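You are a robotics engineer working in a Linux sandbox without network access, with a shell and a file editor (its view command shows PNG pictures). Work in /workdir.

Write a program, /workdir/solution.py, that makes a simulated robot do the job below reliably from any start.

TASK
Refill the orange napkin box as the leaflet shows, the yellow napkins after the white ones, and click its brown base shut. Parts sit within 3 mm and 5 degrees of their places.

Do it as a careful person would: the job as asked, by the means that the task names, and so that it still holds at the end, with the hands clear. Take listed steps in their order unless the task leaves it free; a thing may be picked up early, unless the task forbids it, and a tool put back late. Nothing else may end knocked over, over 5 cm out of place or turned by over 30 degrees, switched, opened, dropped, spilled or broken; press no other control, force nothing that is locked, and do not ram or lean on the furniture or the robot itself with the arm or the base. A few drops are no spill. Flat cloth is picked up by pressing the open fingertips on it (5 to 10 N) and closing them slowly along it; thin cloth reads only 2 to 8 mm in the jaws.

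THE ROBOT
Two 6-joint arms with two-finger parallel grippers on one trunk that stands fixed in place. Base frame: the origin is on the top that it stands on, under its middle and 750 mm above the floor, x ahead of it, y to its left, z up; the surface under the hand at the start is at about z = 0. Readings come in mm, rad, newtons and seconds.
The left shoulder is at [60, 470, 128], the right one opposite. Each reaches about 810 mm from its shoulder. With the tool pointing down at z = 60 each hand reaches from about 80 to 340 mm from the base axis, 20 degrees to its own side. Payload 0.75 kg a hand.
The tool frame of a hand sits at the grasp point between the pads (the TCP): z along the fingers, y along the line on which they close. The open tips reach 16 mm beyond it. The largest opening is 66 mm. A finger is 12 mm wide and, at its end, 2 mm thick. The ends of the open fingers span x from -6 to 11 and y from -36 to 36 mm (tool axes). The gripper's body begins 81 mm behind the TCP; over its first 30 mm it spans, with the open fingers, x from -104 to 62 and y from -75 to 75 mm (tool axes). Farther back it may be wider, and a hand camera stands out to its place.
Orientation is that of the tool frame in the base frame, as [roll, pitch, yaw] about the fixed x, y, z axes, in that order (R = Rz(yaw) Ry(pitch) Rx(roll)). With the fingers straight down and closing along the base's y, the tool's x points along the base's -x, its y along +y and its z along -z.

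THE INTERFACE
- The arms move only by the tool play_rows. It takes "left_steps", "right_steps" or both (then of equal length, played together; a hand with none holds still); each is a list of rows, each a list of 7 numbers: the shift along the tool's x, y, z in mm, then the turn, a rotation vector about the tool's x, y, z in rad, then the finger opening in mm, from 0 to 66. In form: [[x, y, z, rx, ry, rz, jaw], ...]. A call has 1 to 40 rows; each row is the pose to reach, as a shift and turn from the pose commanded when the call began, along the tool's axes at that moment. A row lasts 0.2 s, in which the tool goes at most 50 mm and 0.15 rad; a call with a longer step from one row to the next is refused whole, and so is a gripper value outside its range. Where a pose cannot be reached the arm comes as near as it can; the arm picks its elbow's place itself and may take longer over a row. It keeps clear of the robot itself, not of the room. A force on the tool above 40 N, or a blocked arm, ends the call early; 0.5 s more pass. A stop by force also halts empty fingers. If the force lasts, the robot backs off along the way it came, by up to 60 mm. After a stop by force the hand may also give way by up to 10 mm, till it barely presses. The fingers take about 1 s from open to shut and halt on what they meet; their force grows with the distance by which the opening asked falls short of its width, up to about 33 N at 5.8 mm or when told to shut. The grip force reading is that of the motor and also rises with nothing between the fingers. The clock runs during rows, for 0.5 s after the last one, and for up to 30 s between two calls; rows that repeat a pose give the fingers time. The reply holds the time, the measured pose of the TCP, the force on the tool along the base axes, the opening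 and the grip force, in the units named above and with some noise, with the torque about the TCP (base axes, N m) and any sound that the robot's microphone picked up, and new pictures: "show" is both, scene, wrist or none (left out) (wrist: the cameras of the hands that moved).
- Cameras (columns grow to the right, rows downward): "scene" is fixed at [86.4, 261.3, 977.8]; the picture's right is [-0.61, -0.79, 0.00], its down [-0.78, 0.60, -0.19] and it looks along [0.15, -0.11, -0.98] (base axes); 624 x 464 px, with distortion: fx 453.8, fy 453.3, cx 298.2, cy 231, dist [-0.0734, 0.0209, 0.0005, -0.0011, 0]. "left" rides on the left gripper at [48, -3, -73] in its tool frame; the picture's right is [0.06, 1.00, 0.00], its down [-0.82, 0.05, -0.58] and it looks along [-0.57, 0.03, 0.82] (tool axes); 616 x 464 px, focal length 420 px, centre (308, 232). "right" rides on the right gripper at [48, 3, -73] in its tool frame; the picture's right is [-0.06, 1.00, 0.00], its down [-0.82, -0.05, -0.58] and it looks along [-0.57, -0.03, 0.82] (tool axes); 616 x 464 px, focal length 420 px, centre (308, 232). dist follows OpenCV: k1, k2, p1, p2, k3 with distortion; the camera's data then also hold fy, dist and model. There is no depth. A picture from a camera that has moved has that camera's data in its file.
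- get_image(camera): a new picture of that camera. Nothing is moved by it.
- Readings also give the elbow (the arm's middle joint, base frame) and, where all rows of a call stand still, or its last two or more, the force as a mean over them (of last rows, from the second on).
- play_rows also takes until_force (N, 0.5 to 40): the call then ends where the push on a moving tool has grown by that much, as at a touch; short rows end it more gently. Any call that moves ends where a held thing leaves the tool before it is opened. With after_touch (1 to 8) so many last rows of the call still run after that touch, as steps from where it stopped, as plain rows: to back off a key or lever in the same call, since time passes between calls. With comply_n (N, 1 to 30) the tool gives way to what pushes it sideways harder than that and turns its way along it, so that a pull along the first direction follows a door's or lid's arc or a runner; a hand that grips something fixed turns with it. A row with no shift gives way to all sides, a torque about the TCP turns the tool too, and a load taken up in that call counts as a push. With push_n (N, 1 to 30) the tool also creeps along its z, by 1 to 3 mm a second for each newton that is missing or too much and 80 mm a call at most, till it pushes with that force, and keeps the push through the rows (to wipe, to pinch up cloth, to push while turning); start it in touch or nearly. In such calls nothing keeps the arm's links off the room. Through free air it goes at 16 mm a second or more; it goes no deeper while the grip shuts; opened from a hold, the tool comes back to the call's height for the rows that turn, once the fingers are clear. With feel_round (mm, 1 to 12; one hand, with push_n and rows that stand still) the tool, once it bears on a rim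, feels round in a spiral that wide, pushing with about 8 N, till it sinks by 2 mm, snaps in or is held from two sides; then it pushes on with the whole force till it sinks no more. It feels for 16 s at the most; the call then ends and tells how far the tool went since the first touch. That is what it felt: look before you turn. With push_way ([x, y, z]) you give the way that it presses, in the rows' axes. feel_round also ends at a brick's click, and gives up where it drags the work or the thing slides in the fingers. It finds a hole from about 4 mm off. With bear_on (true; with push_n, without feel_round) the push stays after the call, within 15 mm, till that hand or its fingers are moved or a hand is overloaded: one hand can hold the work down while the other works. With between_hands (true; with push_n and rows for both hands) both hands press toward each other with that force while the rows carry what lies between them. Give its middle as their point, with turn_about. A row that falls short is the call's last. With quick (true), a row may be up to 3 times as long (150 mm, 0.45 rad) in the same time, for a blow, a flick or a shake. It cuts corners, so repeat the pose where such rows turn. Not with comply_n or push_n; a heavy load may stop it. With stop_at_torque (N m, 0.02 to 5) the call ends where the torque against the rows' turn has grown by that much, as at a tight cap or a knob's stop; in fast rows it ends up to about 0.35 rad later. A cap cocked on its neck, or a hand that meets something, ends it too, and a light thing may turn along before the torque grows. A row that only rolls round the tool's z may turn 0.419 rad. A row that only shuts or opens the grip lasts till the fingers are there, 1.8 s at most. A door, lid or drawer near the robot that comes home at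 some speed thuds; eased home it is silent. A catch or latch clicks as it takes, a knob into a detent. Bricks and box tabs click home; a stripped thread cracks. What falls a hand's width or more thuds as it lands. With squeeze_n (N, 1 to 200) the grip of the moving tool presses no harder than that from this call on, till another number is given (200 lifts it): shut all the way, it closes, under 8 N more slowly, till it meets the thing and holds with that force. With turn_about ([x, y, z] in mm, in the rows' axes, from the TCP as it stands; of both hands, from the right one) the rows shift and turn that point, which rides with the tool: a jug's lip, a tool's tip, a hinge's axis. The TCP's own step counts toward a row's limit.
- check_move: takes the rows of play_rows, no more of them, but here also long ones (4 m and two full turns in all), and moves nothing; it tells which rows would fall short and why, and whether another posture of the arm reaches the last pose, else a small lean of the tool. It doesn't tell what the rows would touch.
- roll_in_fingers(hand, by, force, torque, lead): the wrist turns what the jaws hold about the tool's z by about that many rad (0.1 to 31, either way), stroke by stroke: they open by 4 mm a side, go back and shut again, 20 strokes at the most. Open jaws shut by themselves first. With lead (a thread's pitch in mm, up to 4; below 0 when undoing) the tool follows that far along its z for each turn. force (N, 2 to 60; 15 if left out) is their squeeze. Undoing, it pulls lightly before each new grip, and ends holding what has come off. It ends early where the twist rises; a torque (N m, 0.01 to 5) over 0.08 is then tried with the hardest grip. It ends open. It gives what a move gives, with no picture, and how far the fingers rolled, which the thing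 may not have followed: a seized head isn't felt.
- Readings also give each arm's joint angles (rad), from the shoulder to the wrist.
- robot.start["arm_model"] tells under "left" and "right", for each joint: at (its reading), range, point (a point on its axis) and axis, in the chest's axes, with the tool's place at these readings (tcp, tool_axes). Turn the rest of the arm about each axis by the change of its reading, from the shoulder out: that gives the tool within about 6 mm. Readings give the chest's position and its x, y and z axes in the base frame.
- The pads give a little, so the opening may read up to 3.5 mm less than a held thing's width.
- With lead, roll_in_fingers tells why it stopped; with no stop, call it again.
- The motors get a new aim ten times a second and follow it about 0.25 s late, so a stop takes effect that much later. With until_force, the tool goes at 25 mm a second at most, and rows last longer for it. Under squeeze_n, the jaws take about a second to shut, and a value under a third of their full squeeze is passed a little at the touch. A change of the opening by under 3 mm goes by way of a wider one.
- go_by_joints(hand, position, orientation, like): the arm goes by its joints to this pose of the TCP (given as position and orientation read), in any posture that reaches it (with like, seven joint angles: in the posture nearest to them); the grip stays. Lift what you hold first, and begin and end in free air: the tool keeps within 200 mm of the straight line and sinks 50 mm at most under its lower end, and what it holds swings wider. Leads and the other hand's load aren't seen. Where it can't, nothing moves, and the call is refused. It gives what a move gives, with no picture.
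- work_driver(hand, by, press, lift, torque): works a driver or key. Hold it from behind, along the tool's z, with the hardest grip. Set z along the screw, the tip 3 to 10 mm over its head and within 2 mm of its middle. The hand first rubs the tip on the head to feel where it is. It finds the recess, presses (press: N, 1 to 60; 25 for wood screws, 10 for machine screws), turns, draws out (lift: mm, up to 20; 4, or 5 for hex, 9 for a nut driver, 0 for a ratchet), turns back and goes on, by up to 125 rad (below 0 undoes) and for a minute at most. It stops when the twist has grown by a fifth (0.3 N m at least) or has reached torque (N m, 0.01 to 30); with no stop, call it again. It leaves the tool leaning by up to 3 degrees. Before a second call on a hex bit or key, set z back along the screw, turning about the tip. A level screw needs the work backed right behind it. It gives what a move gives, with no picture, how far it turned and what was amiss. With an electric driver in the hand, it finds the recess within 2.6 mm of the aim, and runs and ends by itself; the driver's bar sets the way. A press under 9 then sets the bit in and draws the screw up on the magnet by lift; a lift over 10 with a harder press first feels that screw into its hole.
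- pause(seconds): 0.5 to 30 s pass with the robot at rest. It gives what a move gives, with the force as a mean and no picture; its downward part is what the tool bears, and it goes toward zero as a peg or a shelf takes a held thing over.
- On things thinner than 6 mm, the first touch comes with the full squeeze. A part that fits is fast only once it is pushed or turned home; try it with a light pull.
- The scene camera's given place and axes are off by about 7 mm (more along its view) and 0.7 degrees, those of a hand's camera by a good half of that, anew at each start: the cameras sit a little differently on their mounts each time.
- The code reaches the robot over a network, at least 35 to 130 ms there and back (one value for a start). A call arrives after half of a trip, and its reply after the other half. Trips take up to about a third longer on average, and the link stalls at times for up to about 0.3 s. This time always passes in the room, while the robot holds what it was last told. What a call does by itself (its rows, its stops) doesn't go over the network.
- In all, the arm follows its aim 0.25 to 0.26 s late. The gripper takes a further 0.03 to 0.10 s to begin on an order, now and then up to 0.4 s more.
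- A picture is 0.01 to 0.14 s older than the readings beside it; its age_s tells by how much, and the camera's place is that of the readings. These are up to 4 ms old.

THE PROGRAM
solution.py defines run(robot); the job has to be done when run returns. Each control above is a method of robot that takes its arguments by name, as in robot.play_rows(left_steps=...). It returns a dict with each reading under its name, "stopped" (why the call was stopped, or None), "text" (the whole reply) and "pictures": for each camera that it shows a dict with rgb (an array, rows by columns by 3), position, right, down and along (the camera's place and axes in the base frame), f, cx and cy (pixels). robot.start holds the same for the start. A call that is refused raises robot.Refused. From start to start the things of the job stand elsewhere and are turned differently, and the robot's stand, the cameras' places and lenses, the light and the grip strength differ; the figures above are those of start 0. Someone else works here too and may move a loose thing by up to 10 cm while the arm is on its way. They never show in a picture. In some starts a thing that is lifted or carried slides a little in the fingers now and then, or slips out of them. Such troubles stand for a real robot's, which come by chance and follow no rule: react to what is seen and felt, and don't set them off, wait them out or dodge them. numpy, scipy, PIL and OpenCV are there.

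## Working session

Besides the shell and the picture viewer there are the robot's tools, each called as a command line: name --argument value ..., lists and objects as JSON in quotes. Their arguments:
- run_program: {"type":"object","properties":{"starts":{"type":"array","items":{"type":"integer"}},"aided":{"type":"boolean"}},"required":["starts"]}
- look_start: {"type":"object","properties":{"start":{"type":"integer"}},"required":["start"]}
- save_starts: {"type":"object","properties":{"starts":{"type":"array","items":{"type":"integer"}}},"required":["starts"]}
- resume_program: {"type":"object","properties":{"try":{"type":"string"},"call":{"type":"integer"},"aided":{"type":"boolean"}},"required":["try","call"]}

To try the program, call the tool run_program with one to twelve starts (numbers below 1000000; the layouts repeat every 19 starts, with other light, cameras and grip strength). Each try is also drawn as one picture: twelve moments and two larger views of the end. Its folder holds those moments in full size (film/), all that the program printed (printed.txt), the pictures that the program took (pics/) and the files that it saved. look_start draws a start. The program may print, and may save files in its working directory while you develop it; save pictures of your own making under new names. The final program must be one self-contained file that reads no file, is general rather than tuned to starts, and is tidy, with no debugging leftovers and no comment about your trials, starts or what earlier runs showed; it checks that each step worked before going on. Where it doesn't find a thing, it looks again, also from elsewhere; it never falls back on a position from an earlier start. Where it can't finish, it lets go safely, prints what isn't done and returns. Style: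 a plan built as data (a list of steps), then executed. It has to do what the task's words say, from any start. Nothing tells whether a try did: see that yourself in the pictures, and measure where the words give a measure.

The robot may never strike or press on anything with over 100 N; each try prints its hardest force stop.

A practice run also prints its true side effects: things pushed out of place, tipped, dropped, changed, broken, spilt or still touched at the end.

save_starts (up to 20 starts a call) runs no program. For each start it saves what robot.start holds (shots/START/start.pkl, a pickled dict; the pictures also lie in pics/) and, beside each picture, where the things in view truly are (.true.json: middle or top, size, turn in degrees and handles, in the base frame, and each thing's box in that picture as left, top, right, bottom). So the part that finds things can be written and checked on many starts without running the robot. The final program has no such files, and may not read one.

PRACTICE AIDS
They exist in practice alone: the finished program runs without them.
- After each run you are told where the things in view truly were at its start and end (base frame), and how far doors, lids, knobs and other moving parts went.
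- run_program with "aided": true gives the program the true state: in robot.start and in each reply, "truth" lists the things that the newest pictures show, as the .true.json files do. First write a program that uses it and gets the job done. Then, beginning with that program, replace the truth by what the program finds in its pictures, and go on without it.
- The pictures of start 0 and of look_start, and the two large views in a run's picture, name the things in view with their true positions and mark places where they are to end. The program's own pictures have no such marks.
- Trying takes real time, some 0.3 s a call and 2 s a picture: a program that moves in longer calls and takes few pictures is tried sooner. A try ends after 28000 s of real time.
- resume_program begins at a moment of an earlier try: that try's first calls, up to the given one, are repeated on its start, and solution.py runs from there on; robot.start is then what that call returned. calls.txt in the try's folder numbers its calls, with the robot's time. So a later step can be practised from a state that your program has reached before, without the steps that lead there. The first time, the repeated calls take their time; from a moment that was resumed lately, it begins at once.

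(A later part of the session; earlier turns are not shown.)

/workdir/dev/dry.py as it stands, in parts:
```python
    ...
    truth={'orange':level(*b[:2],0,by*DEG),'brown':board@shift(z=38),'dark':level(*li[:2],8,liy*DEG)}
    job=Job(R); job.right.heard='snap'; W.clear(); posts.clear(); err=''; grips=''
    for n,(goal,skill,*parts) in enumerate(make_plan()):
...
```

```bash
cd /workdir && cat src/50_job.py
```

```text
# ---------------------------------------------------------------- the job

# The room that the right hand needs for its touches and that the left one may be in, in the box's frame.
TOUCH_SPACE = np.array([[x, y, z] for x in (-190, -90, 0) for y in (-110, 0, 110) for z in (100, 200, 300)])


class Job:
    """What is known of the scene, and the skills that all the steps share."""

    def __init__(self, robot):
        self.robot = robot
        self.left, self.right = Arm(robot, 'left'), Arm(robot, 'right')
        self.left.partner, self.right.partner = self.right, self.left
        self.room = self.box = None
        self.grip = None        # the left tool in the carried part's frame, as planned
        self.held = None        # the carried part in the left tool's frame, as seen
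        self.way_back = None    # how to put the carried part down where it was
        self.setbacks = 0       # in the current step; each one changes the side from which the box is watched

    def others(self, arm):
        return arm.partner.body(arm.partner.q)

    def holding(self, part):
        return self.left.jaw == 0 and abs(self.left.width - part.width) < 4.5

    # ------------------------------------------------------------ looking

    def look_at(self, arm, target, elevation=55 * DEG):
        """Bring the open hand to where its camera has a point in view."""
        azimuth = np.arctan2(*(target - arm.chain.point[0])[1::-1])
        self.room.go(arm, [[looking(target, azimuth + a * DEG, e, 300)]
                           for e in (elevation, elevation - 15 * DEG) for a in (0, 30, -30)], self.others(arm))
        if arm.jaw not in (0, 66):
            arm.grip(66)

    def park(self, arm):
        """Move a hand out of the other's way and out of the scene camera's view of the work."""
        side = np.sign(arm.chain.point[0, 1])
        self.room.go(arm, [[looking(np.array([380, 430 * side, 60]), 0, 55 * DEG, 330)]], self.others(arm))

    def from_above(self, shape, z, picture=None):
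        """The pose of a level thing as the scene camera has it, roughly."""
        picture = picture or self.robot.get_image(camera='scene')['pictures']['scene']
        return levelled(hunt(View(picture), shape, np.array([280, 50, z]), (200, 360), [99, 99, 3, .01, .01, .2]).T)

    def sight(self, arm, shape, T, yaw_doubt=1.0):
        """Find a level thing near pose T with a hand's camera, and correct that arm's joint offsets by it."""
        view = arm.view()
        fit = find_near(view, shape, T)
        if shape is BOX and fit.share < .65:
            covered = find_near(view, COVERED_BOX, T)
            dbg('covered', covered.share, covered.count, d6(gap(covered.T, T)))  #D
            if covered.merit > max(fit.merit + .1, .5):
                return levelled(squared_to(covered.T, yaw_of(T)))
        dbg('sight', arm.hand, fit.share, fit.count, d6(gap(fit.T, T)))  #D
        if fit.merit < .42:
            return None
        seen = squared_to(fit.T, yaw_of(T))
        if shape is LIFTER:
            return seen
        moved = np.linalg.norm(gap(seen, T)[:3]) > 45 or abs(gap(seen, T)[5]) > 10 * DEG
        return levelled(arm.learn_turn(seen, levelled(T), [.3 * DEG, .3 * DEG, 1.0 if moved else yaw_doubt]))

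    def search(self, arm, shape, T, name, yaw_doubt=1.0):
        """Look for a thing where it should be, then where the scene camera suggests, then round about."""
        for aside in ((0, 0), None, (-70, 70), (70, 70), (70, -70), (-70, -70)):
            if aside is None:
                self.park(self.right)
                self.park(self.left)
            spot = self.from_above(shape, T[2, 3]) if aside is None else shift(*aside) @ T
            self.look_at(arm, spot[:3, 3] + 20 * Z)
            found = self.sight(arm, shape, spot, yaw_doubt if aside == (0, 0) else 1.0)
            if found is not None:
                return found
        raise Trouble(f'the {name} is not to be seen')

    def survey(self):
        picture = None if self.setbacks else self.robot.start['pictures']['scene']
        box, base = self.from_above(BOX, 0, picture), squared_to(self.from_above(BASE, PEDESTAL, picture), np.pi / 2)
        self.room = Room(shift(z=-base[2, 3]) @ base)
        for arm in (self.left, self.right):
            arm.rest()
        self.box = self.search(self.right, BOX, box, 'orange box', .8 * DEG)
        base = squared_to(self.search(self.left, BASE, base, 'brown base', .8 * DEG), np.pi / 2)
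        self.room.board = shift(z=-PEDESTAL) @ base
        dbg('offsets', self.left.chain.offsets / DEG, self.right.chain.offsets / DEG)  #D

    def post(self, other):
        """Post the right camera across the box from the left hand, turned so that its fingers reach the box too."""
        turns = np.roll([0, 20, -20, 40, -40, 60, -60], -(self.setbacks % 3)) * DEG
        views = [looking(place(self.box, RIM * Z), yaw_of(self.box) + np.pi + a, e * DEG, 280)
                 for e in (48, 36) for a in turns]
        self.room.go(self.right, [[T] for T in views], other)
        if self.right.jaw < 66:
            self.right.grip(66)
        box = self.sight(self.right, BOX, self.box)
        if box is None or np.linalg.norm(gap(box, self.box)[:3] * [1, 1, 0]) > 35 or abs(gap(box, self.box)[5]) > .2:
            raise Trouble('the box is no longer where it was')
        self.box = box

    def watch(self, part):
        """The carried part's pose in the box's frame, as the right camera sees the two."""
        view = self.right.view()
        guess = self.left.tool @ self.held
        hand = hand_blocks(part.width), guess @ self.grip
        box = locate(view, BOX, around(self.box, yaws=(-3, 0, 3)), 50, [15, 15, .2, .003, .003, .1],
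                     [(part.shape.solids, guess), hand], tries=2)
        hiding, doubt = [(BOX_WALLS, box.T), hand], [15, 15, 15, .1, .1, .1]
        fit = locate(view, part.shape, around(guess, (-12, 0, 12), (-4, 0, 4), (-2, 2)), 70, doubt, hiding)
        # Down in the box too little shows to tell the depth, so there the arm's reading gives the height.
        seen, sunk = inv(box.T) @ fit.T, (inv(box.T) @ guess)[2, 3] < RIM - 8
        kept = locate(view, part.shape, [guess], 24, [1.2, 1.2, .1 if sunk else 1.2, .01, .01, .03], hiding)
        if kept.merit > fit.merit - .06 or not part.possible(seen) or (sunk and fit.T[2, 3] < guess[2, 3] + 6):
            fit = kept
        if fit.share < .45:
            slid = [hand[1] @ TIPS @ spin(Y, a * DEG) @ inv(TIPS) @ inv(self.grip) for a in range(-24, 25, 6)]
            other = locate(view, part.shape, [T for S in slid for T in around(S, (-12, 0, 12))], 70, doubt, hiding, 6)
            fit = other if other.merit > fit.merit and part.possible(inv(box.T) @ other.T) else fit
        dbg('  watch', box.share, box.count, d6(gap(box.T, self.box)), '|', fit.share, fit.count, d6(gap(fit.T, guess)))  #D
        if box.share < .4 or fit.share < .35 or not self.holding(part):
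            raise Trouble(f'lost sight of the {part.name} or the box')
        self.box, self.held = box.T, inv(self.left.tool) @ fit.T
        return inv(self.box) @ fit.T

    def measure(self, part):
        """The pose, in the box's frame, of a part that lies in or on the box; None if it is not there."""
        view = self.right.view()
        home = shift(z=part.floor)
        doubt = [15, 15, 2, .01, .01, .1]
        box = locate(view, BOX, around(self.box, yaws=(-3, 0, 3)), 50, doubt, [(part.shape.solids, self.box @ home)]).T
        walls = [(BOX_WALLS, box)]
        fit = locate(view, part.shape, [box @ home], 12, part.play, walls)
        if fit.share < .8:
            free = locate(view, part.shape, [box @ T for T in part.askew], 44, [9, 9, 9, .1, .1, .1], walls)
            if part.flat(inv(box) @ free.T):
                free = refine(view, part.shape, free.T, part.play, walls, squared_to(box @ home, yaw_of(free.T)), (3, 2, 2))
                fit = max(fit, free, key=lambda f: f.merit)
            elif free.merit > fit.merit + .1 and part.possible(inv(box) @ free.T):
                fit = free
        box = refine(view, BOX, box, doubt, [(part.shape.solids, fit.T)], reaches=(4, 3, 2, 2))
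        dbg('MEASURE', box.share, fit.share, fit.count, d6(gap(inv(box.T) @ fit.T, home)), 'box moved', d6(gap(box.T, self.box)))  #D
        dbg_truth('wad', 'lifter', 'brown')  #D
        if box.share < .4:
            raise Trouble('the box is no longer where it was')
        self.box = box.T
        seen = squared_to(inv(box.T) @ fit.T, 0)
        return seen if fit.share > .55 and seen[2, 3] > part.floor - WAD_THICK / 2 else None

    # ------------------------------------------------------------ carrying a part into the box

    def choose(self, part, grips, sources=()):
        """The easiest grip and side of the box. Gives the part's pose at the pick and the postures at both ends."""
        plans = []
        for grip, penalty in grips:
            picks = [(*self.room.rate(self.left, part.way_out(T @ grip)), T) for T in sources]
            for box in (T for T in quarters(self.box) if T[1, 0] < .4):
                cost, last = self.room.rate(self.left, [box @ T @ grip for T in part.way_in])
                plans += [(penalty + cost + more + .4 * np.abs(last - first).max(), grip, box, source, first, last)
                          for more, first, source in picks or [(0, self.left.q, None)]]
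        cost, self.grip, self.box, source, first, last = min(plans, key=lambda plan: plan[0])
        dbg('choose', cost, (first / DEG).round(), (last / DEG).round(), 'side', yaw_of(self.box) / DEG)  #D
        if cost > 20:
            raise Trouble(f'the left arm cannot bring the {part.name} to the box')
        return source, first, last

    def peek(self, part, source, q):
        """A close look at a part, with the hand turned as it will grip."""
        self.room.travel(self.left, part.way_out(source @ self.grip)[0], q, self.others(self.left), part.clear)
        return self.left.view()

    def pinch(self, part, approach, lift):
        """Shut the fingers on a part and lift it."""
        self.left.grip(0)
        dbg('width', self.left.width)  #D
        if not self.holding(part):
            self.left.grip(part.gape)
            self.left.move(approach)
            raise Trouble(f'the fingers missed the {part.name}')
        part.touched = True
        self.held, self.way_back = inv(self.grip), (part, self.left.q, self.left.tool, approach, lift)
        self.left.move(*lift)

    def tool_for(self, goal):
        """The left tool's pose that puts the carried part at that pose in the box's frame."""
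        return self.box @ goal @ inv(self.held)

    def steer(self, part, goal, within):
        for _ in range(5):
            self.left.settle(self.tool_for(goal))
            miss = gap(self.watch(part), goal)
            dbg('steer miss', d6(miss))  #D
            if np.linalg.norm(miss * [.7, 1, .4, 40, 40, 40]) < within:
                return
        if np.linalg.norm(miss[:2]) > 2.5 * within:
            raise Trouble(f'the {part.name} does not come to rest over the box')

    def lower(self, part, mouth, rest, within):
        """Lower the part into the box; where it arrives off its place, lift it and aim again."""
        self.steer(part, mouth, 1.8)
        for attempt in range(6):
            self.left.move(self.tool_for(rest), free=False, pace=.5)
            held, seen = self.held, self.watch(part)
            miss = gap(seen, rest)
            dbg('rest miss', d6(miss))  #D
            if miss[2] > 8:
                self.held = held
                self.left.move(self.tool_for(mouth), free=False)
                self.steer(part, mouth, 1.5)
            elif np.linalg.norm(miss[:2] / within) < 1 + .25 * attempt or attempt == 5:
                return seen
            else:
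                self.left.move(self.tool_for(shift(z=10) @ rest), free=False, pace=.5)
        raise Trouble(f'the {part.name} does not go down into the box')

    def load(self, part):
        """Bring a part to its place in the box, from wherever an earlier attempt has left it."""
        left = self.left
        if not self.holding(part) and part.touched:
            self.post(self.others(self.right))
            if self.measure(part) is not None:
                return part.straighten(self)
        if self.holding(part):
            source, first, last = self.choose(part, [(self.grip, 0)])
        else:
            if left.jaw < 66:
                left.grip(66)
            source, first, last = self.choose(part, part.grips, part.find(self))
        self.post(np.vstack([left.body(last, place(inv(self.grip), part.corners)), left.body(first)]))
        if source is not None:
            part.pick(self, source, first)
        self.room.travel(left, self.tool_for(part.way_in[0]), last, self.others(left), part.clear,
                         place(self.held, part.corners))
        self.watch(part)
        part.insert(self)
        part.straighten(self)

    # ------------------------------------------------------------ the right hand's touches

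    def touch(self, start, act):
        """Bring the shut right fingertips over a point of the box, do something there, and go back to watch."""
        right, post = self.right, self.right.tool
        if self.room.crowding(self.left.body(self.left.q), place(self.box, TOUCH_SPACE)):
            self.park(self.left)

        def tips(point):
            return pose(post[:3, :3], place(self.box, point)) @ inv(TIPS)
        above = tips(np.r_[start[:2], RIM + 60])
        right.move(above, jaw=5)
        right.settle(tips(start), 2)
        act(right, tips)
        right.move(pose(post[:3, :3], np.r_[right.tool[:2, 3], above[2, 3]]), free=False)
        right.settle(post, jaw=66)

    def dab(self, at, by, depth):
        """Drag what lies at a point along by that much, under a light touch."""
        def act(right, tips):
            give = right.chain.tool(right.q)[1][:3] @ right.wind_up()
            lean = shift(*give * depth / -give[2])
            right.move(tips(at), lean @ tips(at), free=False)
            dbg('  dab', by, lean[:3, 3], right.reply['right_contact_force'])  #D
            right.move(lean @ tips(at + by), tips(at + by), tips(at + by + 12 * Z), free=False, pace=.6)
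        self.touch(at + 10 * Z, act)

    def shove(self, side, start, end, height):
        """Push inward from one side of the box, between two distances from its middle."""
        def act(right, tips):
            right.move(tips(side * start + height * Z), pace=.5)
            right.move(tips(side * end + height * Z), free=False, pace=.3)
            right.move(tips(side * (end + 8) + (height + 8) * Z), free=False)
        self.touch(side * start + (height + 23) * Z, act)

    def click(self, base):
        """Press the base's middle, harder each time, till it snaps."""
        def act(right, tips):
            right.move(tips((RIM + 1) * Z), free=False, pace=.5)
            for force in (16, 23, 30):
                right.press(force)
                dbg('  press', force, right.reply['right_contact_force'], d6(gap(right.tool, tips((RIM + 3.5) * Z))))  #D
                if 'snap' in right.heard and force > 20:
                    break
        if self.setbacks:
            self.post(self.others(self.right))
            base.straighten(self)
        self.touch((RIM + 16) * Z, act)
        seen = self.measure(base)
        if seen is None or not base.home(self, seen, 0) or ('snap' not in self.right.heard and seen[2, 3] > RIM + .5):
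            raise Trouble('the base did not snap in')

    # ------------------------------------------------------------ setbacks, and the end

    def rise(self):
        """Lift both hands out of the work; an empty one first draws back along its fingers."""
        for arm in (self.right, self.left):
            arm.rest()
            T = arm.tool
            if T[2, 3] < 150:
                T = T @ shift(z=-25) if arm is self.left and arm.jaw else T
                arm.move(T, shift(z=min(80, 165 - T[2, 3])) @ T, free=False)

    def recover(self):
        self.rise()
        if self.box is not None:
            self.park(self.left)
            self.box = squared_to(self.search(self.right, BOX, levelled(self.box), 'orange box'), yaw_of(self.box))

    def let_go(self):
        """Put a part that is still in the hand back where it came from."""
        self.rise()
        if self.way_back and self.holding(self.way_back[0]):
            part, q, grasp, approach, lift = self.way_back
            self.room.travel(self.left, lift[-1], q, self.others(self.left), part.clear, place(self.held, part.corners))
            self.left.move(*lift[-2::-1], grasp, free=False)
            self.left.grip(part.gape)
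            self.left.move(approach)
            self.rise()

    def withdraw(self):
        self.park(self.left)
        self.park(self.right)
```

```bash
cd /workdir && cat src/60_parts.py src/70_plan.py
```

```text
# ---------------------------------------------------------------- the parts

def pinches(at, leans, penalty):
    """Grips from the side on a flat part's edge: the tool in the part's frame, and how much worse each is."""
    return [(shift(*at) @ spin(Z, lean * DEG) @ pose(axes(X, side * Y)) @ inv(TIPS), penalty * abs(lean) / 20)
            for lean in leans for side in (1, -1)]


class Part:
    """A square part whose underside is to lie at height `floor` in the box.

    `way_in` are its poses in the box's frame from hovering to letting go, `way_out` gives the tool's poses
    from the close look to the grasp. `width` is the jaws' reading on it, `gape` their opening beside it,
    `clear` the height at which it travels, and `knob` where it can be shoved: how far out and how high.
    """
    play = [5, 5, .3, .01, .01, .1]     # how far it may be off when it lies flat
    slack = 1.9                         # how far off the middle it is left alone

    def __init__(self, name, shape, floor, half, thick):
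        self.name, self.shape, self.floor, self.half, self.thick = name, shape, floor, half, thick
        self.touched = False
        self.corners = [[x, y, z] for x in (-half, half) for y in (-half, half) for z in (0, thick)]
        self.askew = [shift(z=RIM)] + [T @ shift(INSIDE - 6, 0, floor) @ spin(Y, a * DEG) @ shift(x=-half)
                                       for T in quarters(np.eye(4)) for a in (8, 16, 24, 32)]

    def possible(self, seen):
        """Whether the part can be there without sticking in the box's walls or in what lies below it."""
        sunk = np.array([p for p in place(seen, self.corners) if p[2] < RIM - 5]).reshape(-1, 3)
        return (np.abs(sunk[:, :2]) < INSIDE + 4).all() and (sunk[:, 2] > self.floor + self.corners[0][2] - 5).all()

    def flat(self, seen):
        return tilt_of(seen) < 3 * DEG and abs(seen[2, 3] - self.floor) < 3

    def offsets(self, job, seen):
        """How far off the box's middle this part lies, and any part that moves with it."""
        return seen[None, :3, 3] * [1, 1, 0]

    def home(self, job, seen, attempt):
        return self.flat(seen) and np.linalg.norm(self.offsets(job, seen), axis=1).max() < self.slack + .15 * attempt

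    def nudge(self, job, seen, side, attempt):
        """Bring the part toward the middle, or shove it off the rim on that side."""
        edge, (reach, height) = place(seen, side * self.half), self.knob
        if self.flat(seen):
            self.centre(job, seen, attempt)
        elif edge[2] < RIM - 4:
            job.dab(place(seen, side * 12 + self.thick * Z), -2 * side, 4 + attempt)
        else:
            face = place(seen, side * reach + height * Z)
            job.shove(side, side @ face + 14, side @ (face - edge) + INSIDE + 1 - attempt, max(face[2], RIM + 4))

    def straighten(self, job):
        """Nudge the part till it lies flat in the middle of the box."""
        for attempt in range(6):
            seen = job.measure(self)
            if seen is None:
                raise Trouble(f'the {self.name} is not in the box')
            if self.home(job, seen, attempt):
                return
            if attempt < 5:
                self.nudge(job, seen, max((X, -X, Y, -Y), key=lambda side: side @ place(seen, -40 * Z)), attempt)
        raise Trouble(f'the {self.name} does not lie flat in the middle of the box')


class Wad(Part):
    """Pinched by its top edge in the rack, stood aslant at the box's far wall and let down on the lower finger."""
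    width, gape, clear, knob = 12.7, 36, 130, (WAD_HALF, 5)
    grips = pinches((19 - WAD_HALF, 0, WAD_THICK / 2), (0, 20, -20), .6)

    def __init__(self, tone, layer, below=None):
        # In the box only the top face is lit; in the rack the whole outline shows.
        top = Shape(tone).block(WAD_HALF - .3, 0, WAD_THICK, top=.7, kind=CREASE)
        super().__init__(tone + ' wad', top, FLOOR + layer * WAD_THICK, WAD_HALF, WAD_THICK)
        self.outline = Shape('pale' if tone == 'white' else tone).block(WAD_HALF, 0, WAD_THICK, .7, .7, .7)
        self.below, self.offset, self.stagger = below, None, None
        slope, from_wall = ((40, 13), (31, 9), (23, 6))[layer]
        self.rest, self.last = shift(z=1.5) @ self.leaning(50, 13), self.leaning(slope, from_wall)
        self.way_in = [shift(z=RIM + 25 - self.floor) @ self.rest, self.rest]

    def leaning(self, slope, from_wall):
        return shift(INSIDE - from_wall, -.35, self.floor) @ spin(Y, slope * DEG) @ shift(x=-WAD_HALF)

    def way_out(self, grasp):
        return [grasp @ shift(55, 0, -108), grasp]

    def find(self, job):
        board = job.room.board
        for aside in (0, -60, 60):
            job.look_at(job.left, place(board, RACK_MIDDLE + [aside, 0, 60]), 65 * DEG)
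            slots = [board @ shift(RACK_MIDDLE[0] + x) @ STANDING for x in range(-96, 97, 12)]
            fit = locate(job.left.view(), self.outline, slots, 40, [20, 20, 6, .02, .02, .1], [(RACK, board)], 6)
            dbg('rack', fit.share, fit.count, place(inv(board), place(fit.T, Z * 7)))  #D
            if fit.share > .35:
                slot = level(*place(fit.T, WAD_THICK / 2 * Z)[:2], 0, yaw_of(board))
                return [T @ STANDING for T in quarters(slot)[::2]]
        raise Trouble(f'no {self.name} stands in the rack')

    def pick(self, job, source, q):
        fit = locate(job.peek(self, source, q), self.outline, around(source, (-8, 0, 8), (-4, 0, 4)), 45,
                     [15, 15, 6, .01, .01, .1], [(RACK, job.room.board)])
        dbg('wad', fit.share, fit.count, d6(gap(fit.T, source)))  #D
        if fit.share < .35:
            raise Trouble(f'the {self.name} is no longer where it was')
        grasp = fit.T @ job.grip
        job.left.settle(shift(z=31) @ grasp, 3, jaw=self.gape)
        job.left.move(grasp)
        job.pinch(self, shift(z=31) @ grasp, [shift(z=120) @ grasp])

    def insert(self, job):
        seen = job.lower(self, shift(z=RIM + 3 - self.floor) @ self.rest, self.rest, [2, .7])
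        # The finger stays steeper than the wad, so drawing it out does not drag the wad onto the rim.
        left, back, edge = job.left, -(job.box @ self.rest)[:3, 0], -WAD_HALF * X
        down = place(self.last, edge) - place(seen, edge) + seen[:3, 2] * (40 - self.width) / 2
        T = shift(*job.box[:3, :3] @ (down * [1, 0, 1])) @ left.tool
        left.grip(40)
        left.move(T, pace=.4, free=False)
        left.move(shift(*back * 32) @ T, pace=.5, free=False)
        left.move(shift(*back * 75) @ T)

    def offsets(self, job, seen):
        """A white wad clings to the white one below it, so those two are centred as a pair."""
        R = job.box[:3, :3]
        self.offset = R @ seen[:3, 3] * [1, 1, 0]
        if self.stagger is None:
            self.stagger = self.below.offset - self.offset if self.below else np.zeros(3)
        return np.array([self.offset, self.offset + self.stagger]) @ R

    def centre(self, job, seen, attempt):
        off = self.offsets(job, seen).mean(0)
        job.dab(place(seen, self.thick * Z), -off - unit(off) * (.3 + .5 * attempt), 3.5 + .5 * attempt)


class Lifter(Part):
    """Pinched by its ring and set down level."""
    width, gape, clear, knob = 44, 64, 85, (RING, 8)
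    grips = [(shift(z=6.5) @ spin(Z, yaw * DEG) @ spin(Y, -lean * DEG) @ pose(axes(-Z, -X)) @ inv(TIPS),
              abs(yaw) / 50 + abs(lean - 25) / 12) for lean in (25, 12, 38, 50) for yaw in (0, 22, -22)]

    def __init__(self):
        super().__init__('lifter plate', LIFTER, FLOOR + 3 * WAD_THICK, 52, 2)
        self.way_in = [shift(z=RIM + 25), shift(z=self.floor + 1)]

    def way_out(self, grasp):
        return [grasp @ shift(24, 0, -64), grasp]

    def find(self, job):
        return quarters(job.search(job.left, LIFTER, job.room.board @ shift(135, 0, BOARD), self.name))

    def pick(self, job, source, q):
        fit = locate(job.peek(self, source, q), LIFTER, around(source, (-5, 0, 5), (-3, 0, 3)), 50,
                     [15, 15, 6, .05, .05, .1])
        dbg('lifter', fit.share, fit.count, d6(gap(fit.T, source)))  #D
        if fit.share < .4:
            raise Trouble(f'the {self.name} is no longer where it was')
        grasp, board = fit.T @ job.grip, job.room.board
        job.left.settle(shift(z=22) @ grasp, 2.5)
        job.left.move(grasp)
        away = board[:3, 0] * max(0, 145 - place(inv(board), fit.T[:3, 3])[0])      # from under the base
        job.pinch(self, shift(z=22) @ grasp, [shift(*step) @ grasp for step in (8 * Z, away + 8 * Z, away + 70 * Z)])

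    def insert(self, job):
        job.lower(self, shift(z=RIM + 7), self.way_in[1], [1.3, 1.3])
        left = job.left
        left.grip(self.gape)
        T, homeward = left.tool, unit((left.chain.point[0] - left.tool[:3, 3]) * [1, 1, 0])
        left.move(shift(z=30) @ T, pace=.6)
        left.move(shift(*homeward * 80 + 65 * Z) @ T)

    def centre(self, job, seen, attempt):
        """Push the ring from within: a dab would drag the wads along."""
        off = seen[:3, 3] * [1, 1, 0]
        job.shove(unit(off), np.linalg.norm(off), -12 - .6 * attempt, self.floor + 9.5)


class Base(Part):
    """Pinched by an edge, hooked into the box's far corner aslant, let down on the rim and shoved home."""
    width, gape, clear = 11, 66, 90
    slope, depth = 20 * DEG, 13
    grips = pinches((depth - FLANGE, 0, -2.2), (0, 20, -20), 1)
    play = [5, 5, 5, .1, .1, .1]

    def __init__(self):
        super().__init__('brown base', BASE, RIM, FLANGE, 3.5)
        self.way_in = [self.hooked(-4, -3, 30, 4), self.hooked(0, 0, -4, 0), self.hooked(-45, 0, -21, 0)]
        self.corners = [[x, y, -SKIRT_DEPTH] for x, y, _ in self.corners]
        self.askew = [shift(z=RIM + 8)] + [T @ shift(z=RIM + 4.5) @ spin(Y, a * DEG)
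                                           for T in quarters(np.eye(4)) for a in (4.5, 9)]

    def hooked(self, x, y, z, roll):
        """The base aslant, with its skirt's far left corner that far from the box's inner corner at the rim."""
        return (shift(INSIDE + x, INSIDE + y, RIM + z) @ spin(X, -roll * DEG) @ spin(Y, self.slope)
                @ shift(-SKIRT, -SKIRT, SKIRT_DEPTH))

    def tipped(self, T):
        """From its pose on the pedestal, the base's pose once the lower finger has tipped it up."""
        return (T @ shift(self.depth - 2 - FLANGE, 0, -SKIRT_DEPTH - 5) @ spin(Y, self.slope)
                @ shift(FLANGE - self.depth, 0, 35.2))

    def way_out(self, grasp):
        return [shift(z=45) @ grasp @ shift(55, 0, -50), grasp]

    def find(self, job):
        return [self.tipped(T) for T in quarters(job.search(job.left, BASE, job.room.board @ shift(z=PEDESTAL), self.name))]

    def pick(self, job, source, q):
        left, lying = job.left, source @ inv(self.tipped(np.eye(4)))
        fit = locate(job.peek(self, source, q), BASE, around(lying, (-8, 0, 8), (-4, 0, 4), (-2, 2)), 70,
                     [20, 20, 10, .05, .05, .1])
        dbg('base', fit.share, fit.count, d6(gap(fit.T, lying)))  #D
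        if fit.share < .45:
            raise Trouble(f'the {self.name} is no longer where it was')
        lying = levelled(left.learn_turn(fit.T, lying, [.3 * DEG, .3 * DEG, 1]))
        grasp = self.tipped(lying) @ job.grip
        approach = shift(*lying[:3, 0] * -28) @ grasp
        left.settle(approach, 2.5)
        left.move(grasp)
        job.pinch(self, approach, [shift(z=70) @ grasp])

    def insert(self, job):
        left = job.left
        job.steer(self, self.hooked(-5, -3, 8, 4), 1.8)
        for goal in ((-5, -3, -4, 4), (-5, 1.5, -4, 4), (-5, 0, -4, 0), (-.5, 0, -4, 0)):
            left.move(job.tool_for(self.hooked(*goal)), free=False)
            miss = gap(job.watch(self), self.hooked(*goal))
            dbg('hook', d6(miss))  #D
        # The skirt catches on the lower finger: draw both back till the finger can sink beside the box.
        left.grip(56)
        T, back = left.tool, -job.box[:3, 0]
        left.move(shift(*back * 19) @ T, pace=.4, free=False)
        # Steeper about that finger, the hand's rail passes over the pedestal.
        finger = shift(*(T @ TIPS)[:3, 3] - 28 * Z)
        T = finger @ spin(job.box[:3, 1], 6 * DEG) @ inv(finger) @ T
        left.move(shift(*back * 19 - 17 * Z) @ T, pace=.4, jaw=62, free=False)
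        left.move(shift(*back * 45 - 17 * Z) @ T, pace=.4, free=False)
        left.move(shift(*back * 60 + 60 * Z) @ T)

    def home(self, job, seen, attempt):
        return np.abs(seen[:2, 3]).max() < 2 and seen[2, 3] < RIM + 3 and tilt_of(seen) < 2 * DEG

    def nudge(self, job, seen, side, attempt):
        """Shove the base from the side where it overhangs, so that its skirt drops into the box."""
        job.shove(side, FLANGE + 14 + max(0, side @ seen[:3, 3]), FLANGE + 5.5 - attempt, RIM + 1)


# ---------------------------------------------------------------- the plan

ATTEMPTS = 4


def make_plan():
    """The steps in the leaflet's order: what each is to achieve, the skill that does it, and on which part."""
    first, base = Wad('white', 0), Base()
    return [
        ('find the orange box and the refill board', Job.survey),
        ('lay the first white wad in the box', Job.load, first),
        ('lay the second white wad in the box', Job.load, Wad('white', 1, below=first)),
        ('lay the yellow wad in the box', Job.load, Wad('yellow', 2)),
        ('lay the lifter plate on the wads', Job.load, Lifter()),
        ('set the brown base on the box', Job.load, base),
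        ('click the base shut', Job.click, base),
        ('move the hands clear', Job.withdraw),
    ]


def attempt(job, goal, skill, *parts):
    """Carry out one step, starting afresh from what is seen after each setback."""
    for job.setbacks in range(ATTEMPTS):
        try:
            if job.setbacks:
                job.recover()
            dbg('STEP', goal)  #D
            skill(job, *parts)
            return True
        except (Trouble, job.robot.Refused) as trouble:
            dbg('TROUBLE', trouble)  #D
            print(f'{goal}: {trouble}')
    return False


def run(robot):
    job, plan = Job(robot), make_plan()
    for done, step in enumerate(plan):
        if not attempt(job, *step):
            try:
                job.let_go()
            except (Trouble, robot.Refused) as trouble:
                print(f'could not clear the hands: {trouble}')
            print('Not done:', '; '.join(step[0] for step in plan[done:]))
            return
    print('The box is refilled and its base is shut.')
```

```bash
cd /workdir && cat src/10_geometry.py src/30_things.py && sed -i 's/job=Job(R); job.right.heard/job=Job(R); job.right.reply=job.left.reply=R.start; job.right.heard/' dev/dry.py && time python3 dev/dry.py - 0 1 2 14 16 17
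```

```text
"""Refill the orange napkin box: two white wads, the yellow wad, the lifter plate, then the snap base.

The left hand carries the parts. The right hand's camera watches them against the box, so every
placement is steered by what is seen and not by the arms' own readings. Lengths are in mm.
"""
import cv2
import numpy as np
from scipy.spatial.transform import Rotation

X, Y, Z = np.eye(3)
DEG = np.pi / 180


class Trouble(Exception):
    """A step did not work out."""


# ---------------------------------------------------------------- poses

def unit(v):
    v = np.asarray(v, float)
    return v / (np.linalg.norm(v, axis=-1, keepdims=True) + 1e-12)


def turn(vector):
    return cv2.Rodrigues(np.asarray(vector, float))[0]


def turn_of(R):
    return Rotation.from_matrix(R).as_rotvec()


def pose(R=None, p=(0, 0, 0)):
    T = np.eye(4)
    T[:3, :3] = np.eye(3) if R is None else R
    T[:3, 3] = p
    return T


def shift(x=0.0, y=0.0, z=0.0):
    return pose(p=(x, y, z))


def spin(axis, angle):
    return pose(turn(axis * angle))


def inv(T):
    return pose(T[:3, :3].T, -T[:3, :3].T @ T[:3, 3])


def place(T, points):
    return np.asarray(points, float) @ T[:3, :3].T + T[:3, 3]


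def gap(A, B):
    """Shift and rotation vector that take pose B to pose A."""
    return np.r_[A[:3, 3] - B[:3, 3], turn_of(A[:3, :3] @ B[:3, :3].T)]


def nudged(T, d):
    return pose(turn(d[3:]) @ T[:3, :3], T[:3, 3] + d[:3])


def axes(z, x):
    z = unit(z)
    x = unit(x - z * np.dot(x, z))
    return np.column_stack([x, np.cross(z, x), z])


def heading(angle):
    return np.array([np.cos(angle), np.sin(angle), 0.0])


def yaw_of(T):
    return np.arctan2(T[1, 0], T[0, 0])


def level(x, y, z, yaw):
    return pose(turn(Z * yaw), (x, y, z))


def tilt_of(T):
    return np.arccos(np.clip(T[2, 2], -1, 1))


def levelled(T):
    """The nearest level pose."""
    return pose(turn(np.cross(T[:3, 2], Z) / np.sinc(tilt_of(T) / np.pi)) @ T[:3, :3], T[:3, 3])


def quarters(T):
    return [T @ spin(Z, k * np.pi / 2) for k in range(4)]


def squared_to(T, yaw):
    """The pose of a square thing, turned by quarters so that its x axis is nearest to that yaw."""
    return T @ spin(Z, np.round((yaw - yaw_of(T)) / (np.pi / 2)) * np.pi / 2)



# ---------------------------------------------------------------- the things of the job

RIM, INSIDE, FLOOR = 60.0, 55.5, 2.5    # box: height, half its inner width, its floor's thickness
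WAD_HALF, WAD_THICK = 52.5, 14.0
BOARD, PEDESTAL = 8.0, 38.0             # heights on which the lifter and the base's flange lie
FLANGE, SKIRT, SKIRT_DEPTH = 59.5, 55.0, 8.0
RING, RING_TOP = 22.5, 14.3
RACK_MIDDLE, RACK_HALF = np.array([284, 0, 25]), np.array([70, 42, 25])     # from the pedestal's foot
RACK = [(RACK_MIDDLE - RACK_HALF, RACK_MIDDLE + RACK_HALF * [1, 1, .5])]
STANDING = pose(axes(X, -Z), Z * 61) @ shift(z=-WAD_THICK / 2)      # a wad in the rack: its own x points down

BOX = Shape('orange').block(58, 0, RIM, top=.35, bottom=1.7, corner=3.1).ridges(55.6, range(-52, 53, 4), RIM, -1)
COVERED_BOX = (Shape('orange').block(58, 0, RIM - 2.2, bottom=1.7, corner=3.1)
               .block(58, 0, RIM - 2.2, top=0, kind=SPOT).block(FLANGE, RIM, RIM + 3.5))
BOX_WALLS = [((-58, -58, 0), (-57, 58, RIM + 1)), ((57, -58, 0), (58, 58, RIM + 1)),
             ((-58, -58, 0), (58, -57, RIM + 1)), ((-58, 57, 0), (58, 58, RIM + 1))]
LIFTER = (Shape('dark').block(52, 0, 2, top=.3, kind=CREASE)
          .circle(Z * RING_TOP, RING, 36, RIDGE).circle(Z * RING_TOP, 19.7, 36, RIDGE, -1)
          .ridges(.8, range(27, 64, 4), 5, 1, np.pi / 4).ridges(-.8, range(27, 64, 4), 5, -1, np.pi / 4)
          .block(18, 2, RING_TOP - .5))
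BASE = Shape('brown').block(FLANGE, 0, 3.5, top=.7, bottom=.7).block(SKIRT, -SKIRT_DEPTH, 0, bottom=.4)
for foot in range(4):
    BASE.circle(heading((foot + .5) * np.pi / 2) * 62.3 + Z * 5, 8, 32, SPOT)

# The inner face of a fully open finger, in the tool's frame.
FINGER = np.array([[17.1, 53.4, -26], [9.4, 33, 16.5], [-.8, 33, 16.3], [-16.4, 37.2, -26]])


def finger_outlines(eye):
    shape = Shape('dark')
    for corners in (FINGER, FINGER * [1, -1, 1]):
        for a, b in zip(corners, corners[1:]):
            for point in a + np.linspace(.08, .92, int(np.linalg.norm(b - a) / 1.2))[:, None] * (b - a):
                sight = unit(eye - point)
                out = unit(np.cross(b - a, sight))
                out *= np.sign(out @ (point - corners.mean(0)))
                shape.add(point, unit(b - a), unit(out + sight), unit(out - sight), kind=CREASE)
    return shape


def finger_mask(view):
    mask = np.zeros((view.height, view.width), np.uint8)
    for corners in (FINGER, FINGER * [1, -1, 1]):
        uv = view.project(corners)
        uv[[0, 3]] = uv[[1, 2]] + unit(uv[[0, 3]] - uv[[1, 2]]) * 900
        cv2.fillPoly(mask, [uv.round().astype(np.int32)], 1)
    return cv2.dilate(mask, np.ones((9, 9))) > 0

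 0 (305,-72) arm 92 w:lsw trunk 207 s:rsw leaf -2 w:lsw rack 141 w:lfo elbow 25 s | 280/37/0  g1  FAIL w the white wad does not lie flat in the middle of the box
 1 (273,-48) arm 92 w:lsw trunk 182 s:rsw leaf -4 w:lfo rack 141 w:lfo elbow 25 s | 280/37/0  g1  FAIL w the white wad does not lie flat in the middle of the box
 2 (208,-71) arm 92 w:lsw trunk 104 w:rfo leaf 30 w:lsw rack 141 w:lfo elbow 25 s | 280/37/0  g1  FAIL w the white wad does not lie flat in the middle of the box
14 (339,-72) arm 69 w:lfo trunk 103 w:lfo leaf -11 w:lfo rack 141 w:lfo elbow 25 s | 280/37/-40  g0  FAIL w the white wad does not lie flat in the middle of the box
16 (334,-40) arm 92 w:lsw trunk 216 s:rsw leaf -6 w:lfo rack 141 w:lfo elbow 25 s | 280/37/0  g1  FAIL w the white wad does not lie flat in the middle of the box
17 (224,-131) arm 92 w:lsw trunk 178 s:rsw leaf 6 w:lsw rack 141 w:lfo elbow 25 s | 280/37/0  g1  FAIL w the white wad does not lie flat in the middle of the box
real	0m13.784s
user	0m13.472s
sys	0m0.143s
```

```bash
cd /workdir && cat src/20_vision.py; cat dev/lib.py dev/sub.py dev/build.py
```

```text
# ---------------------------------------------------------------- pictures

def band(x, a, b, c, d):
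    return np.clip(np.minimum((x - a) / (b - a), (d - x) / (d - c)), 0, 1)


# Soft colour classes over log(red / green), log(green / blue) and brightness.
TONES = {
    'orange': lambda a, b, v: band(a + np.maximum(v - 150, 0) / 700, .36, .48, 1.4, 1.7) * band(b, .1, .25, 3, 4),
    'brown': lambda a, b, v: band(a, .05, .11, .42, .5) * band(a - b, .03, .09, .3, .4),
    'yellow': lambda a, b, v: band(a, -.1, 0, .33, .45) * band(b - a, .25, .45, 3, 4),
    'white': lambda a, b, v: (band(a, -.2, -.1, .22, .38) * band(b, -.3, -.2, .35, .55)
                              * band(v, 30, 70, 300, 400)),
    'pale': lambda a, b, v: (band(a, -.13, -.08, .08, .14) * band(b, -.2, -.13, .08, .16)
                             * band(v, 45, 85, 300, 400)),
    'dark': lambda a, b, v: (band(a, -.25, -.15, .12, .22) * band(b, -.3, -.2, .15, .3)
                             * band(v, -9, -1, 90, 140)),
}


def sample(image, uv):
    uv = np.asarray(uv, np.float32)
    grid = uv.reshape(len(uv), -1, 2)
    out = cv2.remap(image, grid[..., 0], grid[..., 1], cv2.INTER_LINEAR, borderMode=cv2.BORDER_REPLICATE)
    return out.reshape(uv.shape[:-1] + image.shape[2:])


class View:
    """A picture with its camera. `grey` is the camera's colour cast, `mask` hides the own fingers."""

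    def __init__(self, picture, grey=None):
        R = np.column_stack([picture['right'], picture['down'], picture['along']])
        self.pose = pose(Rotation.from_matrix(R).as_matrix(), picture['position'])
        self.f = np.array([picture['f'], picture.get('fy', picture['f'])])
        self.centre = np.array([picture['cx'], picture['cy']])
        self.dist = np.asarray(picture.get('dist', np.zeros(5)), float)
        self.raw = picture['rgb']  #D
        self.rgb = cv2.GaussianBlur(picture['rgb'].astype(np.float32), (0, 0), .7)
        self.height, self.width = self.rgb.shape[:2]
        logs = np.log(self.rgb + 6)
        a, b = logs[..., 0] - logs[..., 1], logs[..., 1] - logs[..., 2]
        self.bright = self.rgb.max(2)
        if grey is None:
            plain = (np.abs(a) < .2) & (np.abs(b) < .3) & (self.bright > 45) & (self.bright < 200)
            grey = float(np.median(a[plain])), float(np.median(b[plain]))
        self.grey, self.a, self.b = grey, a - grey[0], b - grey[1]
        self.mask = np.zeros((self.height, self.width), bool)
        self.cache = {}

    @property
    def eye(self):
        return self.pose[:3, 3]

    def tone(self, name):
        if name not in self.cache:
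            self.cache[name] = TONES[name](self.a, self.b, self.bright).astype(np.float32)
        return self.cache[name]

    def project(self, points):
        c = place(inv(self.pose), points)
        x = c[..., :2] / np.maximum(c[..., 2:], 1)
        if self.dist.any():
            k1, k2, p1, p2, k3 = self.dist
            u, v, r = x[..., :1], x[..., 1:], np.minimum((x * x).sum(-1, keepdims=True), 2)
            x = x * (1 + r * (k1 + r * (k2 + r * k3))) + np.concatenate(
                [2 * p1 * u * v + p2 * (r + 2 * u * u), p1 * (r + 2 * v * v) + 2 * p2 * u * v], -1)
        return x * self.f + self.centre

    def shows(self, uv):
        seen = (uv > 3).all(1) & (uv[:, 0] < self.width - 4) & (uv[:, 1] < self.height - 4)
        px = uv[seen].round().astype(int)
        seen[seen] = ~self.mask[px[:, 1], px[:, 0]]
        return seen

    def edge_maps(self, tone):
        """Half-size maps, for 16 edge directions, of outlines of that colour and of edges within it."""
        if (tone, 'edges') not in self.cache:
            gx, gy = cv2.Sobel(self.rgb, -1, 1, 0) / 4, cv2.Sobel(self.rgb, -1, 0, 1) / 4
            xx, xy, yy = (gx * gx).sum(2), (gx * gy).sum(2), (gy * gy).sum(2)
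            full = np.sqrt(xx + yy) + 1e-3
            strength = full / (full + 4 + .08 * self.bright) * ~self.mask
            maps = []
            for angle in np.arange(16) * np.pi / 8:
                c, s = float(np.cos(angle)), float(np.sin(angle))
                share = (xx * c * c + 2 * xy * c * s + yy * s * s) / (full * full)
                inner, outer = (cv2.warpAffine(self.tone(tone), np.float32([[1, 0, d * c], [0, 1, d * s]]),
                                               (self.width, self.height)) for d in (2.5, -2.5))
                edge = strength * share * share * share * inner
                maps.append([cv2.GaussianBlur(cv2.dilate(m, np.ones((5, 5))), (0, 0), 1.5)[::2, ::2]
                             for m in (edge * (1 - .85 * outer), edge)])
            self.cache[tone, 'edges'] = np.array(maps, np.float32)
        return self.cache[tone, 'edges']


# ---------------------------------------------------------------- shapes, and fitting them to pictures

# Kinds of edges: the thing's colour lies only inside, at least inside, only outside, or outside a brighter ridge.
OUTLINE, CREASE, SPOT, RIDGE = range(4)


class Shape:
    """Points along a thing's edges (with the normals of the faces that meet there) and its solid blocks."""

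    def __init__(self, tone):
        self.tone, self.rows, self.solids = tone, np.zeros((0, 14)), []

    def add(self, point, along, face1, face2, radius=0.0, kind=OUTLINE):
        self.rows = np.vstack([self.rows, np.r_[point, along, face1, face2, radius, kind]])

    def block(self, half, low, high, top=None, bottom=None, corner=None, kind=OUTLINE):
        """A square block; top, bottom and corner are the radii of those edges (None leaves them out)."""
        span = np.linspace(3.5 - half, half - 3.5, int(half / 2))
        for quarter in range(4):
            out = heading(quarter * np.pi / 2)
            along = np.cross(Z, out)
            for radius, z, face in ((top, high, Z), (bottom, low, -Z)):
                for u in span if radius is not None else ():
                    self.add(out * half + along * u + Z * z - (out + face) * radius, along, out, face,
                             radius, kind)
            for z in np.arange(low + 3, high - 2, 4) if corner is not None else ():
                self.add((out + along) * (half - corner) + Z * z, Z, out, along, corner, kind)
        self.solids.append(((-half, -half, low), (half, half, high)))
        return self

    def ridges(self, out, spots, z, side=1, yaw=0.0):
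        """Four straight ridges, a quarter turn apart, that far out from the middle."""
        for quarter in range(4):
            way = heading(yaw + quarter * np.pi / 2)
            for u in spots:
                self.add(way * out + np.cross(Z, way) * u + Z * z, np.cross(Z, way), side * way, Z, 0, RIDGE)
        return self

    def circle(self, middle, radius, count, kind, side=1):
        for angle in np.arange(count) * 2 * np.pi / count:
            out = heading(angle)
            self.add(np.add(middle, out * radius), np.cross(Z, out), side * out, Z, 0, kind)
        return self


def behind(points, eye, solids, T, margin=0.0):
    """Which points are hidden from the eye by blocks that stand at pose T."""
    points = place(inv(T), points)
    ray = place(inv(T), eye) - points + 1e-9
    hidden = np.zeros(len(points), bool)
    for low, high in solids:
        a, b = (np.subtract(low, margin) - points) / ray, (np.add(high, margin) - points) / ray
        hidden |= np.maximum(np.minimum(a, b).max(1), 0) < np.minimum(np.maximum(a, b).min(1), 1)
    return hidden


def visible_edges(view, shape, T, others=()):
    """The shape's edge points that show: their kinds, places, pixels and outward directions in the picture."""
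    rows = shape.rows
    points, radius, kind = place(T, rows[:, :3]), rows[:, 12:13], rows[:, 13]
    along, face1, face2 = (rows[:, k:k + 3] @ T[:3, :3].T for k in (3, 6, 9))
    sight = unit(view.eye - points)
    front1, front2 = (face1 * sight).sum(1) > 0, (face2 * sight).sum(1) > 0
    rim = (front1 != front2)[:, None]
    out = unit(np.cross(along, sight))
    out *= np.sign((out * np.where(rim, face1 + face2, face1)).sum(1))[:, None]
    points = points + np.where(rim, out, unit(face1 + face2)) * radius
    keep = np.where(kind == RIDGE, front1 & front2, rim[:, 0] | ((kind != OUTLINE) & front2))
    keep &= ~behind(points + (face1 + face2) * (.3 + .45 * radius), view.eye, shape.solids, T)
    for solids, where in others:
        keep &= ~behind(points, view.eye, solids, where, 1.2)
    uv = view.project(points)
    normal = unit((view.project(points + along) - uv)[:, ::-1] * [1, -1])
    normal *= np.sign(((view.project(points + out) - uv) * normal).sum(1))[:, None]
    keep &= view.shows(uv)
    return kind[keep], points[keep], uv[keep], normal[keep]


def nearest_edges(view, tone, kind, uv, normal, reach):
    """For each point, how many pixels outward the best matching edge lies, and how clear it is."""
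    steps = np.arange(-reach - 3, reach + 4)
    line = uv[:, None] + steps[:, None] * normal[:, None]
    aside = normal[:, None, ::-1] * [1, -1]
    colour = (sample(view.rgb, line - aside) + sample(view.rgb, line + aside)) / 2
    slope = np.linalg.norm(colour[:, 2:] - colour[:, :-2], axis=2)
    before, here, after = slope[:, 1:-3], slope[:, 2:-2], slope[:, 3:-1]
    match = sample(view.tone(tone), line)
    inner, outer = match[:, :-6], match[:, 6:]
    match = np.choose(kind.astype(int)[:, None], [inner * (1 - .85 * outer), inner, outer * (1 - .85 * inner),
                                                  outer * (colour[:, 2:-4] - colour[:, 4:-2]).sum(2).clip(0, 1)])
    score = here / (here + 4 + .08 * colour[:, 3:-3].max(2)) * match * ((here >= before) & (here > after))
    steps = steps[3:-3]
    best = np.arange(len(uv)), (score * np.exp(-.6 * (steps / reach) ** 2)).argmax(1)
    bend = np.minimum(before[best] - 2 * here[best] + after[best], -1e-6)
    return steps[best[1]] + np.clip(.5 * (before[best] - after[best]) / bend, -.5, .5), score[best]


class Fit:
    """A pose, the share of the shape's visible edges that the picture confirms, and how many those are."""

    def __init__(self, T, share=0.0, count=0.0):
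        self.T, self.share, self.count = T, share, count

    @property
    def merit(self):
        return self.share * self.count / (self.count + 12)


def refine(view, shape, T, doubt, others=(), prior=None, reaches=(9, 6, 4, 3, 2, 2)):
    """Pull a pose onto the picture's edges; `doubt` (3 shifts, 3 turns) ties it to the prior pose."""
    prior, tie = T if prior is None else prior, np.diag(1 / np.square(doubt))
    for reach in reaches:
        kind, points, uv, normal = visible_edges(view, shape, T, others)
        if len(uv) < 10:
            return Fit(T)
        offset, score = nearest_edges(view, shape.tone, kind, uv, normal, reach)
        clear = np.clip((score - .15) / .35, 0, 1)
        G = np.stack([((view.project(points + a / 10) - uv) * normal).sum(1) * 10 for a in (X, Y, Z)], 1)
        J, step, pull = np.hstack([G, np.cross(points - T[:3, 3], G)]), np.zeros(6), tie @ gap(prior, T)
        for width in np.array([1, .5, .3, .25]) * reach:
            weighted = J.T * (clear / (1 + ((offset - J @ step) / width) ** 2) ** 2)
            step = np.linalg.solve(weighted @ J + tie, weighted @ offset + pull)
        T = nudged(T, step)
    confirmed = clear * (np.abs(offset - J @ step) < 1)
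    fit = Fit(T, confirmed.mean(), confirmed.sum())
    fit.dots = uv + normal * (J @ step)[:, None], confirmed  #D
    return fit


def slide(view, shape, guesses, pixels, others=()):
    """Slide each guessed outline over the picture; gives the poses where they match best, best first."""
    r = int(pixels / 2)
    maps = np.pad(view.edge_maps(shape.tone), ((0, 0), (0, 0), (r, r), (r, r)))
    found = []
    for T in guesses:
        kind, _, uv, normal = visible_edges(view, shape, T, others)
        if len(uv) < 20:
            continue
        sector = (np.round(np.arctan2(normal[:, 1], normal[:, 0]) * 8 / np.pi) + 8 * (kind >= SPOT)) % 16
        votes = np.zeros((2 * r + 1, 2 * r + 1), np.float32)
        for (x, y), k, inner in zip((uv / 2).round().astype(int), sector.astype(int), kind % 2):
            votes += maps[k, int(inner), y:y + 2 * r + 1, x:x + 2 * r + 1]
        y, x = np.unravel_index(votes.argmax(), votes.shape)
        c = place(inv(view.pose), T[:3, 3])
        aside = np.r_[2 * (np.array([x, y]) - r) / view.f * c[2], 0]
        found.append((votes[y, x] / (len(uv) + 15), pose(T[:3, :3], T[:3, 3] + view.pose[:3, :3] @ aside), T))
    return [(T, guess) for _, T, guess in sorted(found, key=lambda f: -f[0])]


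def locate(view, shape, guesses, pixels, doubt, others=(), tries=4):
    fits = [refine(view, shape, T, doubt, others, guess)
            for T, guess in slide(view, shape, guesses, pixels, others)[:tries]]
    best = max(fits, key=lambda f: f.merit, default=Fit(guesses[0]))
    dbg_fit(view, shape, best)  #D
    return best


def around(T, lifts=(0,), yaws=(0,), tilts=(0,)):
    return [nudged(T, np.r_[0, 0, z, a * DEG, b * DEG, yaw * DEG])
            for z in lifts for yaw in yaws for a in tilts for b in tilts]


def hunt(view, shape, middle, reach, doubt):
    """Search for a level thing of any yaw within `reach` (x, y) of a point at its height."""
    cell = np.linalg.norm(middle - view.eye) / 6
    xs, ys = (np.linspace(-r, r, 2 * int(np.ceil(r / cell)) + 1)[1::2] for r in reach)
    guesses = [level(*(middle + [x, y, 0]), yaw * DEG) for x in xs for y in ys for yaw in range(0, 90, 9)]
    return locate(view, shape, guesses, view.f[0] / 5, doubt, tries=8)


def find_near(view, shape, T):
    """Search for a level thing that should be at pose T, but may have been moved."""
    fit = locate(view, shape, around(T, (-15, 0, 15), (-8, 0, 8), (-4, 4)), 130, [40, 40, 25, .1, .1, .2])
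    if fit.share < .65:
        fit = max(fit, hunt(view, shape, T[:3, 3], (110, 110), [60, 60, 15, .1, .1, .2]), key=lambda f: f.merit)
    return fit
import sys; sys.path.insert(0,'/workdir/dev')
from build import build
exec(compile(build(),'sol','exec')); _DBG['on']=False
import pickle,json,glob
from PIL import Image
def rect(v,T,z,x0,x1,y0,y1,k=10,plane='xy'):
    a,b=np.meshgrid(np.arange(x0,x1,1/k),np.arange(y1,y0,-1/k))
    P=np.stack([a,b,a*0+z],-1) if plane=='xy' else np.stack([a*0+z,a,b],-1) if plane=='yz' else np.stack([a,a*0+z,b],-1)
    uv=v.project(place(T,P)).astype(np.float32)
    im=cv2.remap(v.raw,uv[...,0],uv[...,1],cv2.INTER_CUBIC); im=(255*np.clip(im/np.percentile(im,99),0,1)**.8).astype(np.uint8)
    for x in range(int(np.ceil(x0/5))*5,int(x1),5):
        for y in range(int(np.ceil(y0/5))*5,int(y1),5): cv2.circle(im,(int((x-x0)*k),int((y1-y)*k)),1,(0,255,255),-1)
    for x in range(int(np.ceil(x0/10))*10,int(x1),10): cv2.putText(im,str(x),(int((x-x0)*k),12),0,.4,(0,255,0))
    for y in range(int(np.ceil(y0/10))*10,int(y1),10): cv2.putText(im,str(y),(0,int((y1-y)*k)),0,.4,(0,255,0))
    return im
def tpose(t,z): return level(*t['centre'][:2],z,t['yaw']*DEG)
def grid(ims,cols,out='v/a.png',size=None):
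    h=max(i.shape[0] for i in ims); w=max(i.shape[1] for i in ims); G=np.zeros((h*((len(ims)+cols-1)//cols),w*cols,3),np.uint8)
    for k,i in enumerate(ims): G[k//cols*h:k//cols*h+i.shape[0],k%cols*w:k%cols*w+i.shape[1]]=i
    im=Image.fromarray(G)
    if size: im.thumbnail((size,size),Image.LANCZOS)
    im.save(out)
def sub(p,*pairs):
    p='/workdir/src/'+p; s=open(p).read()
    for a,b in pairs:
        assert s.count(a)==1,(p,a,s.count(a)); s=s.replace(a,b)
    open(p,'w').write(s)
import sys,glob,re
def build(final=False,extra=None):
    parts=[open(f).read() for f in sorted(glob.glob('/workdir/src/*.py'))]
    s=''.join(parts)
    if final: return ''.join(l for l in s.splitlines(True) if not l.rstrip().endswith('#D'))
    s=parts[0]+open('/workdir/dev/dbg.py').read()+''.join(parts[1:])
    if extra: s+='\n'+open(extra).read()
    s+='''
_run=run
def run(robot):
    spy=Spy(robot)
    try: _run(spy)
    except Exception as e:
        import traceback; print('CRASH', repr(e), [(f.name, f.lineno) for f in traceback.extract_tb(e.__traceback__)][1:])
    finally: spy.dump()
''' if 'def run(' in s else ''
    return s
if __name__=='__main__':
    a=sys.argv[1:] 
    open('/workdir/solution.py','w').write(build(a==['final'],a[0] if a and a[0]!='final' else None))
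```

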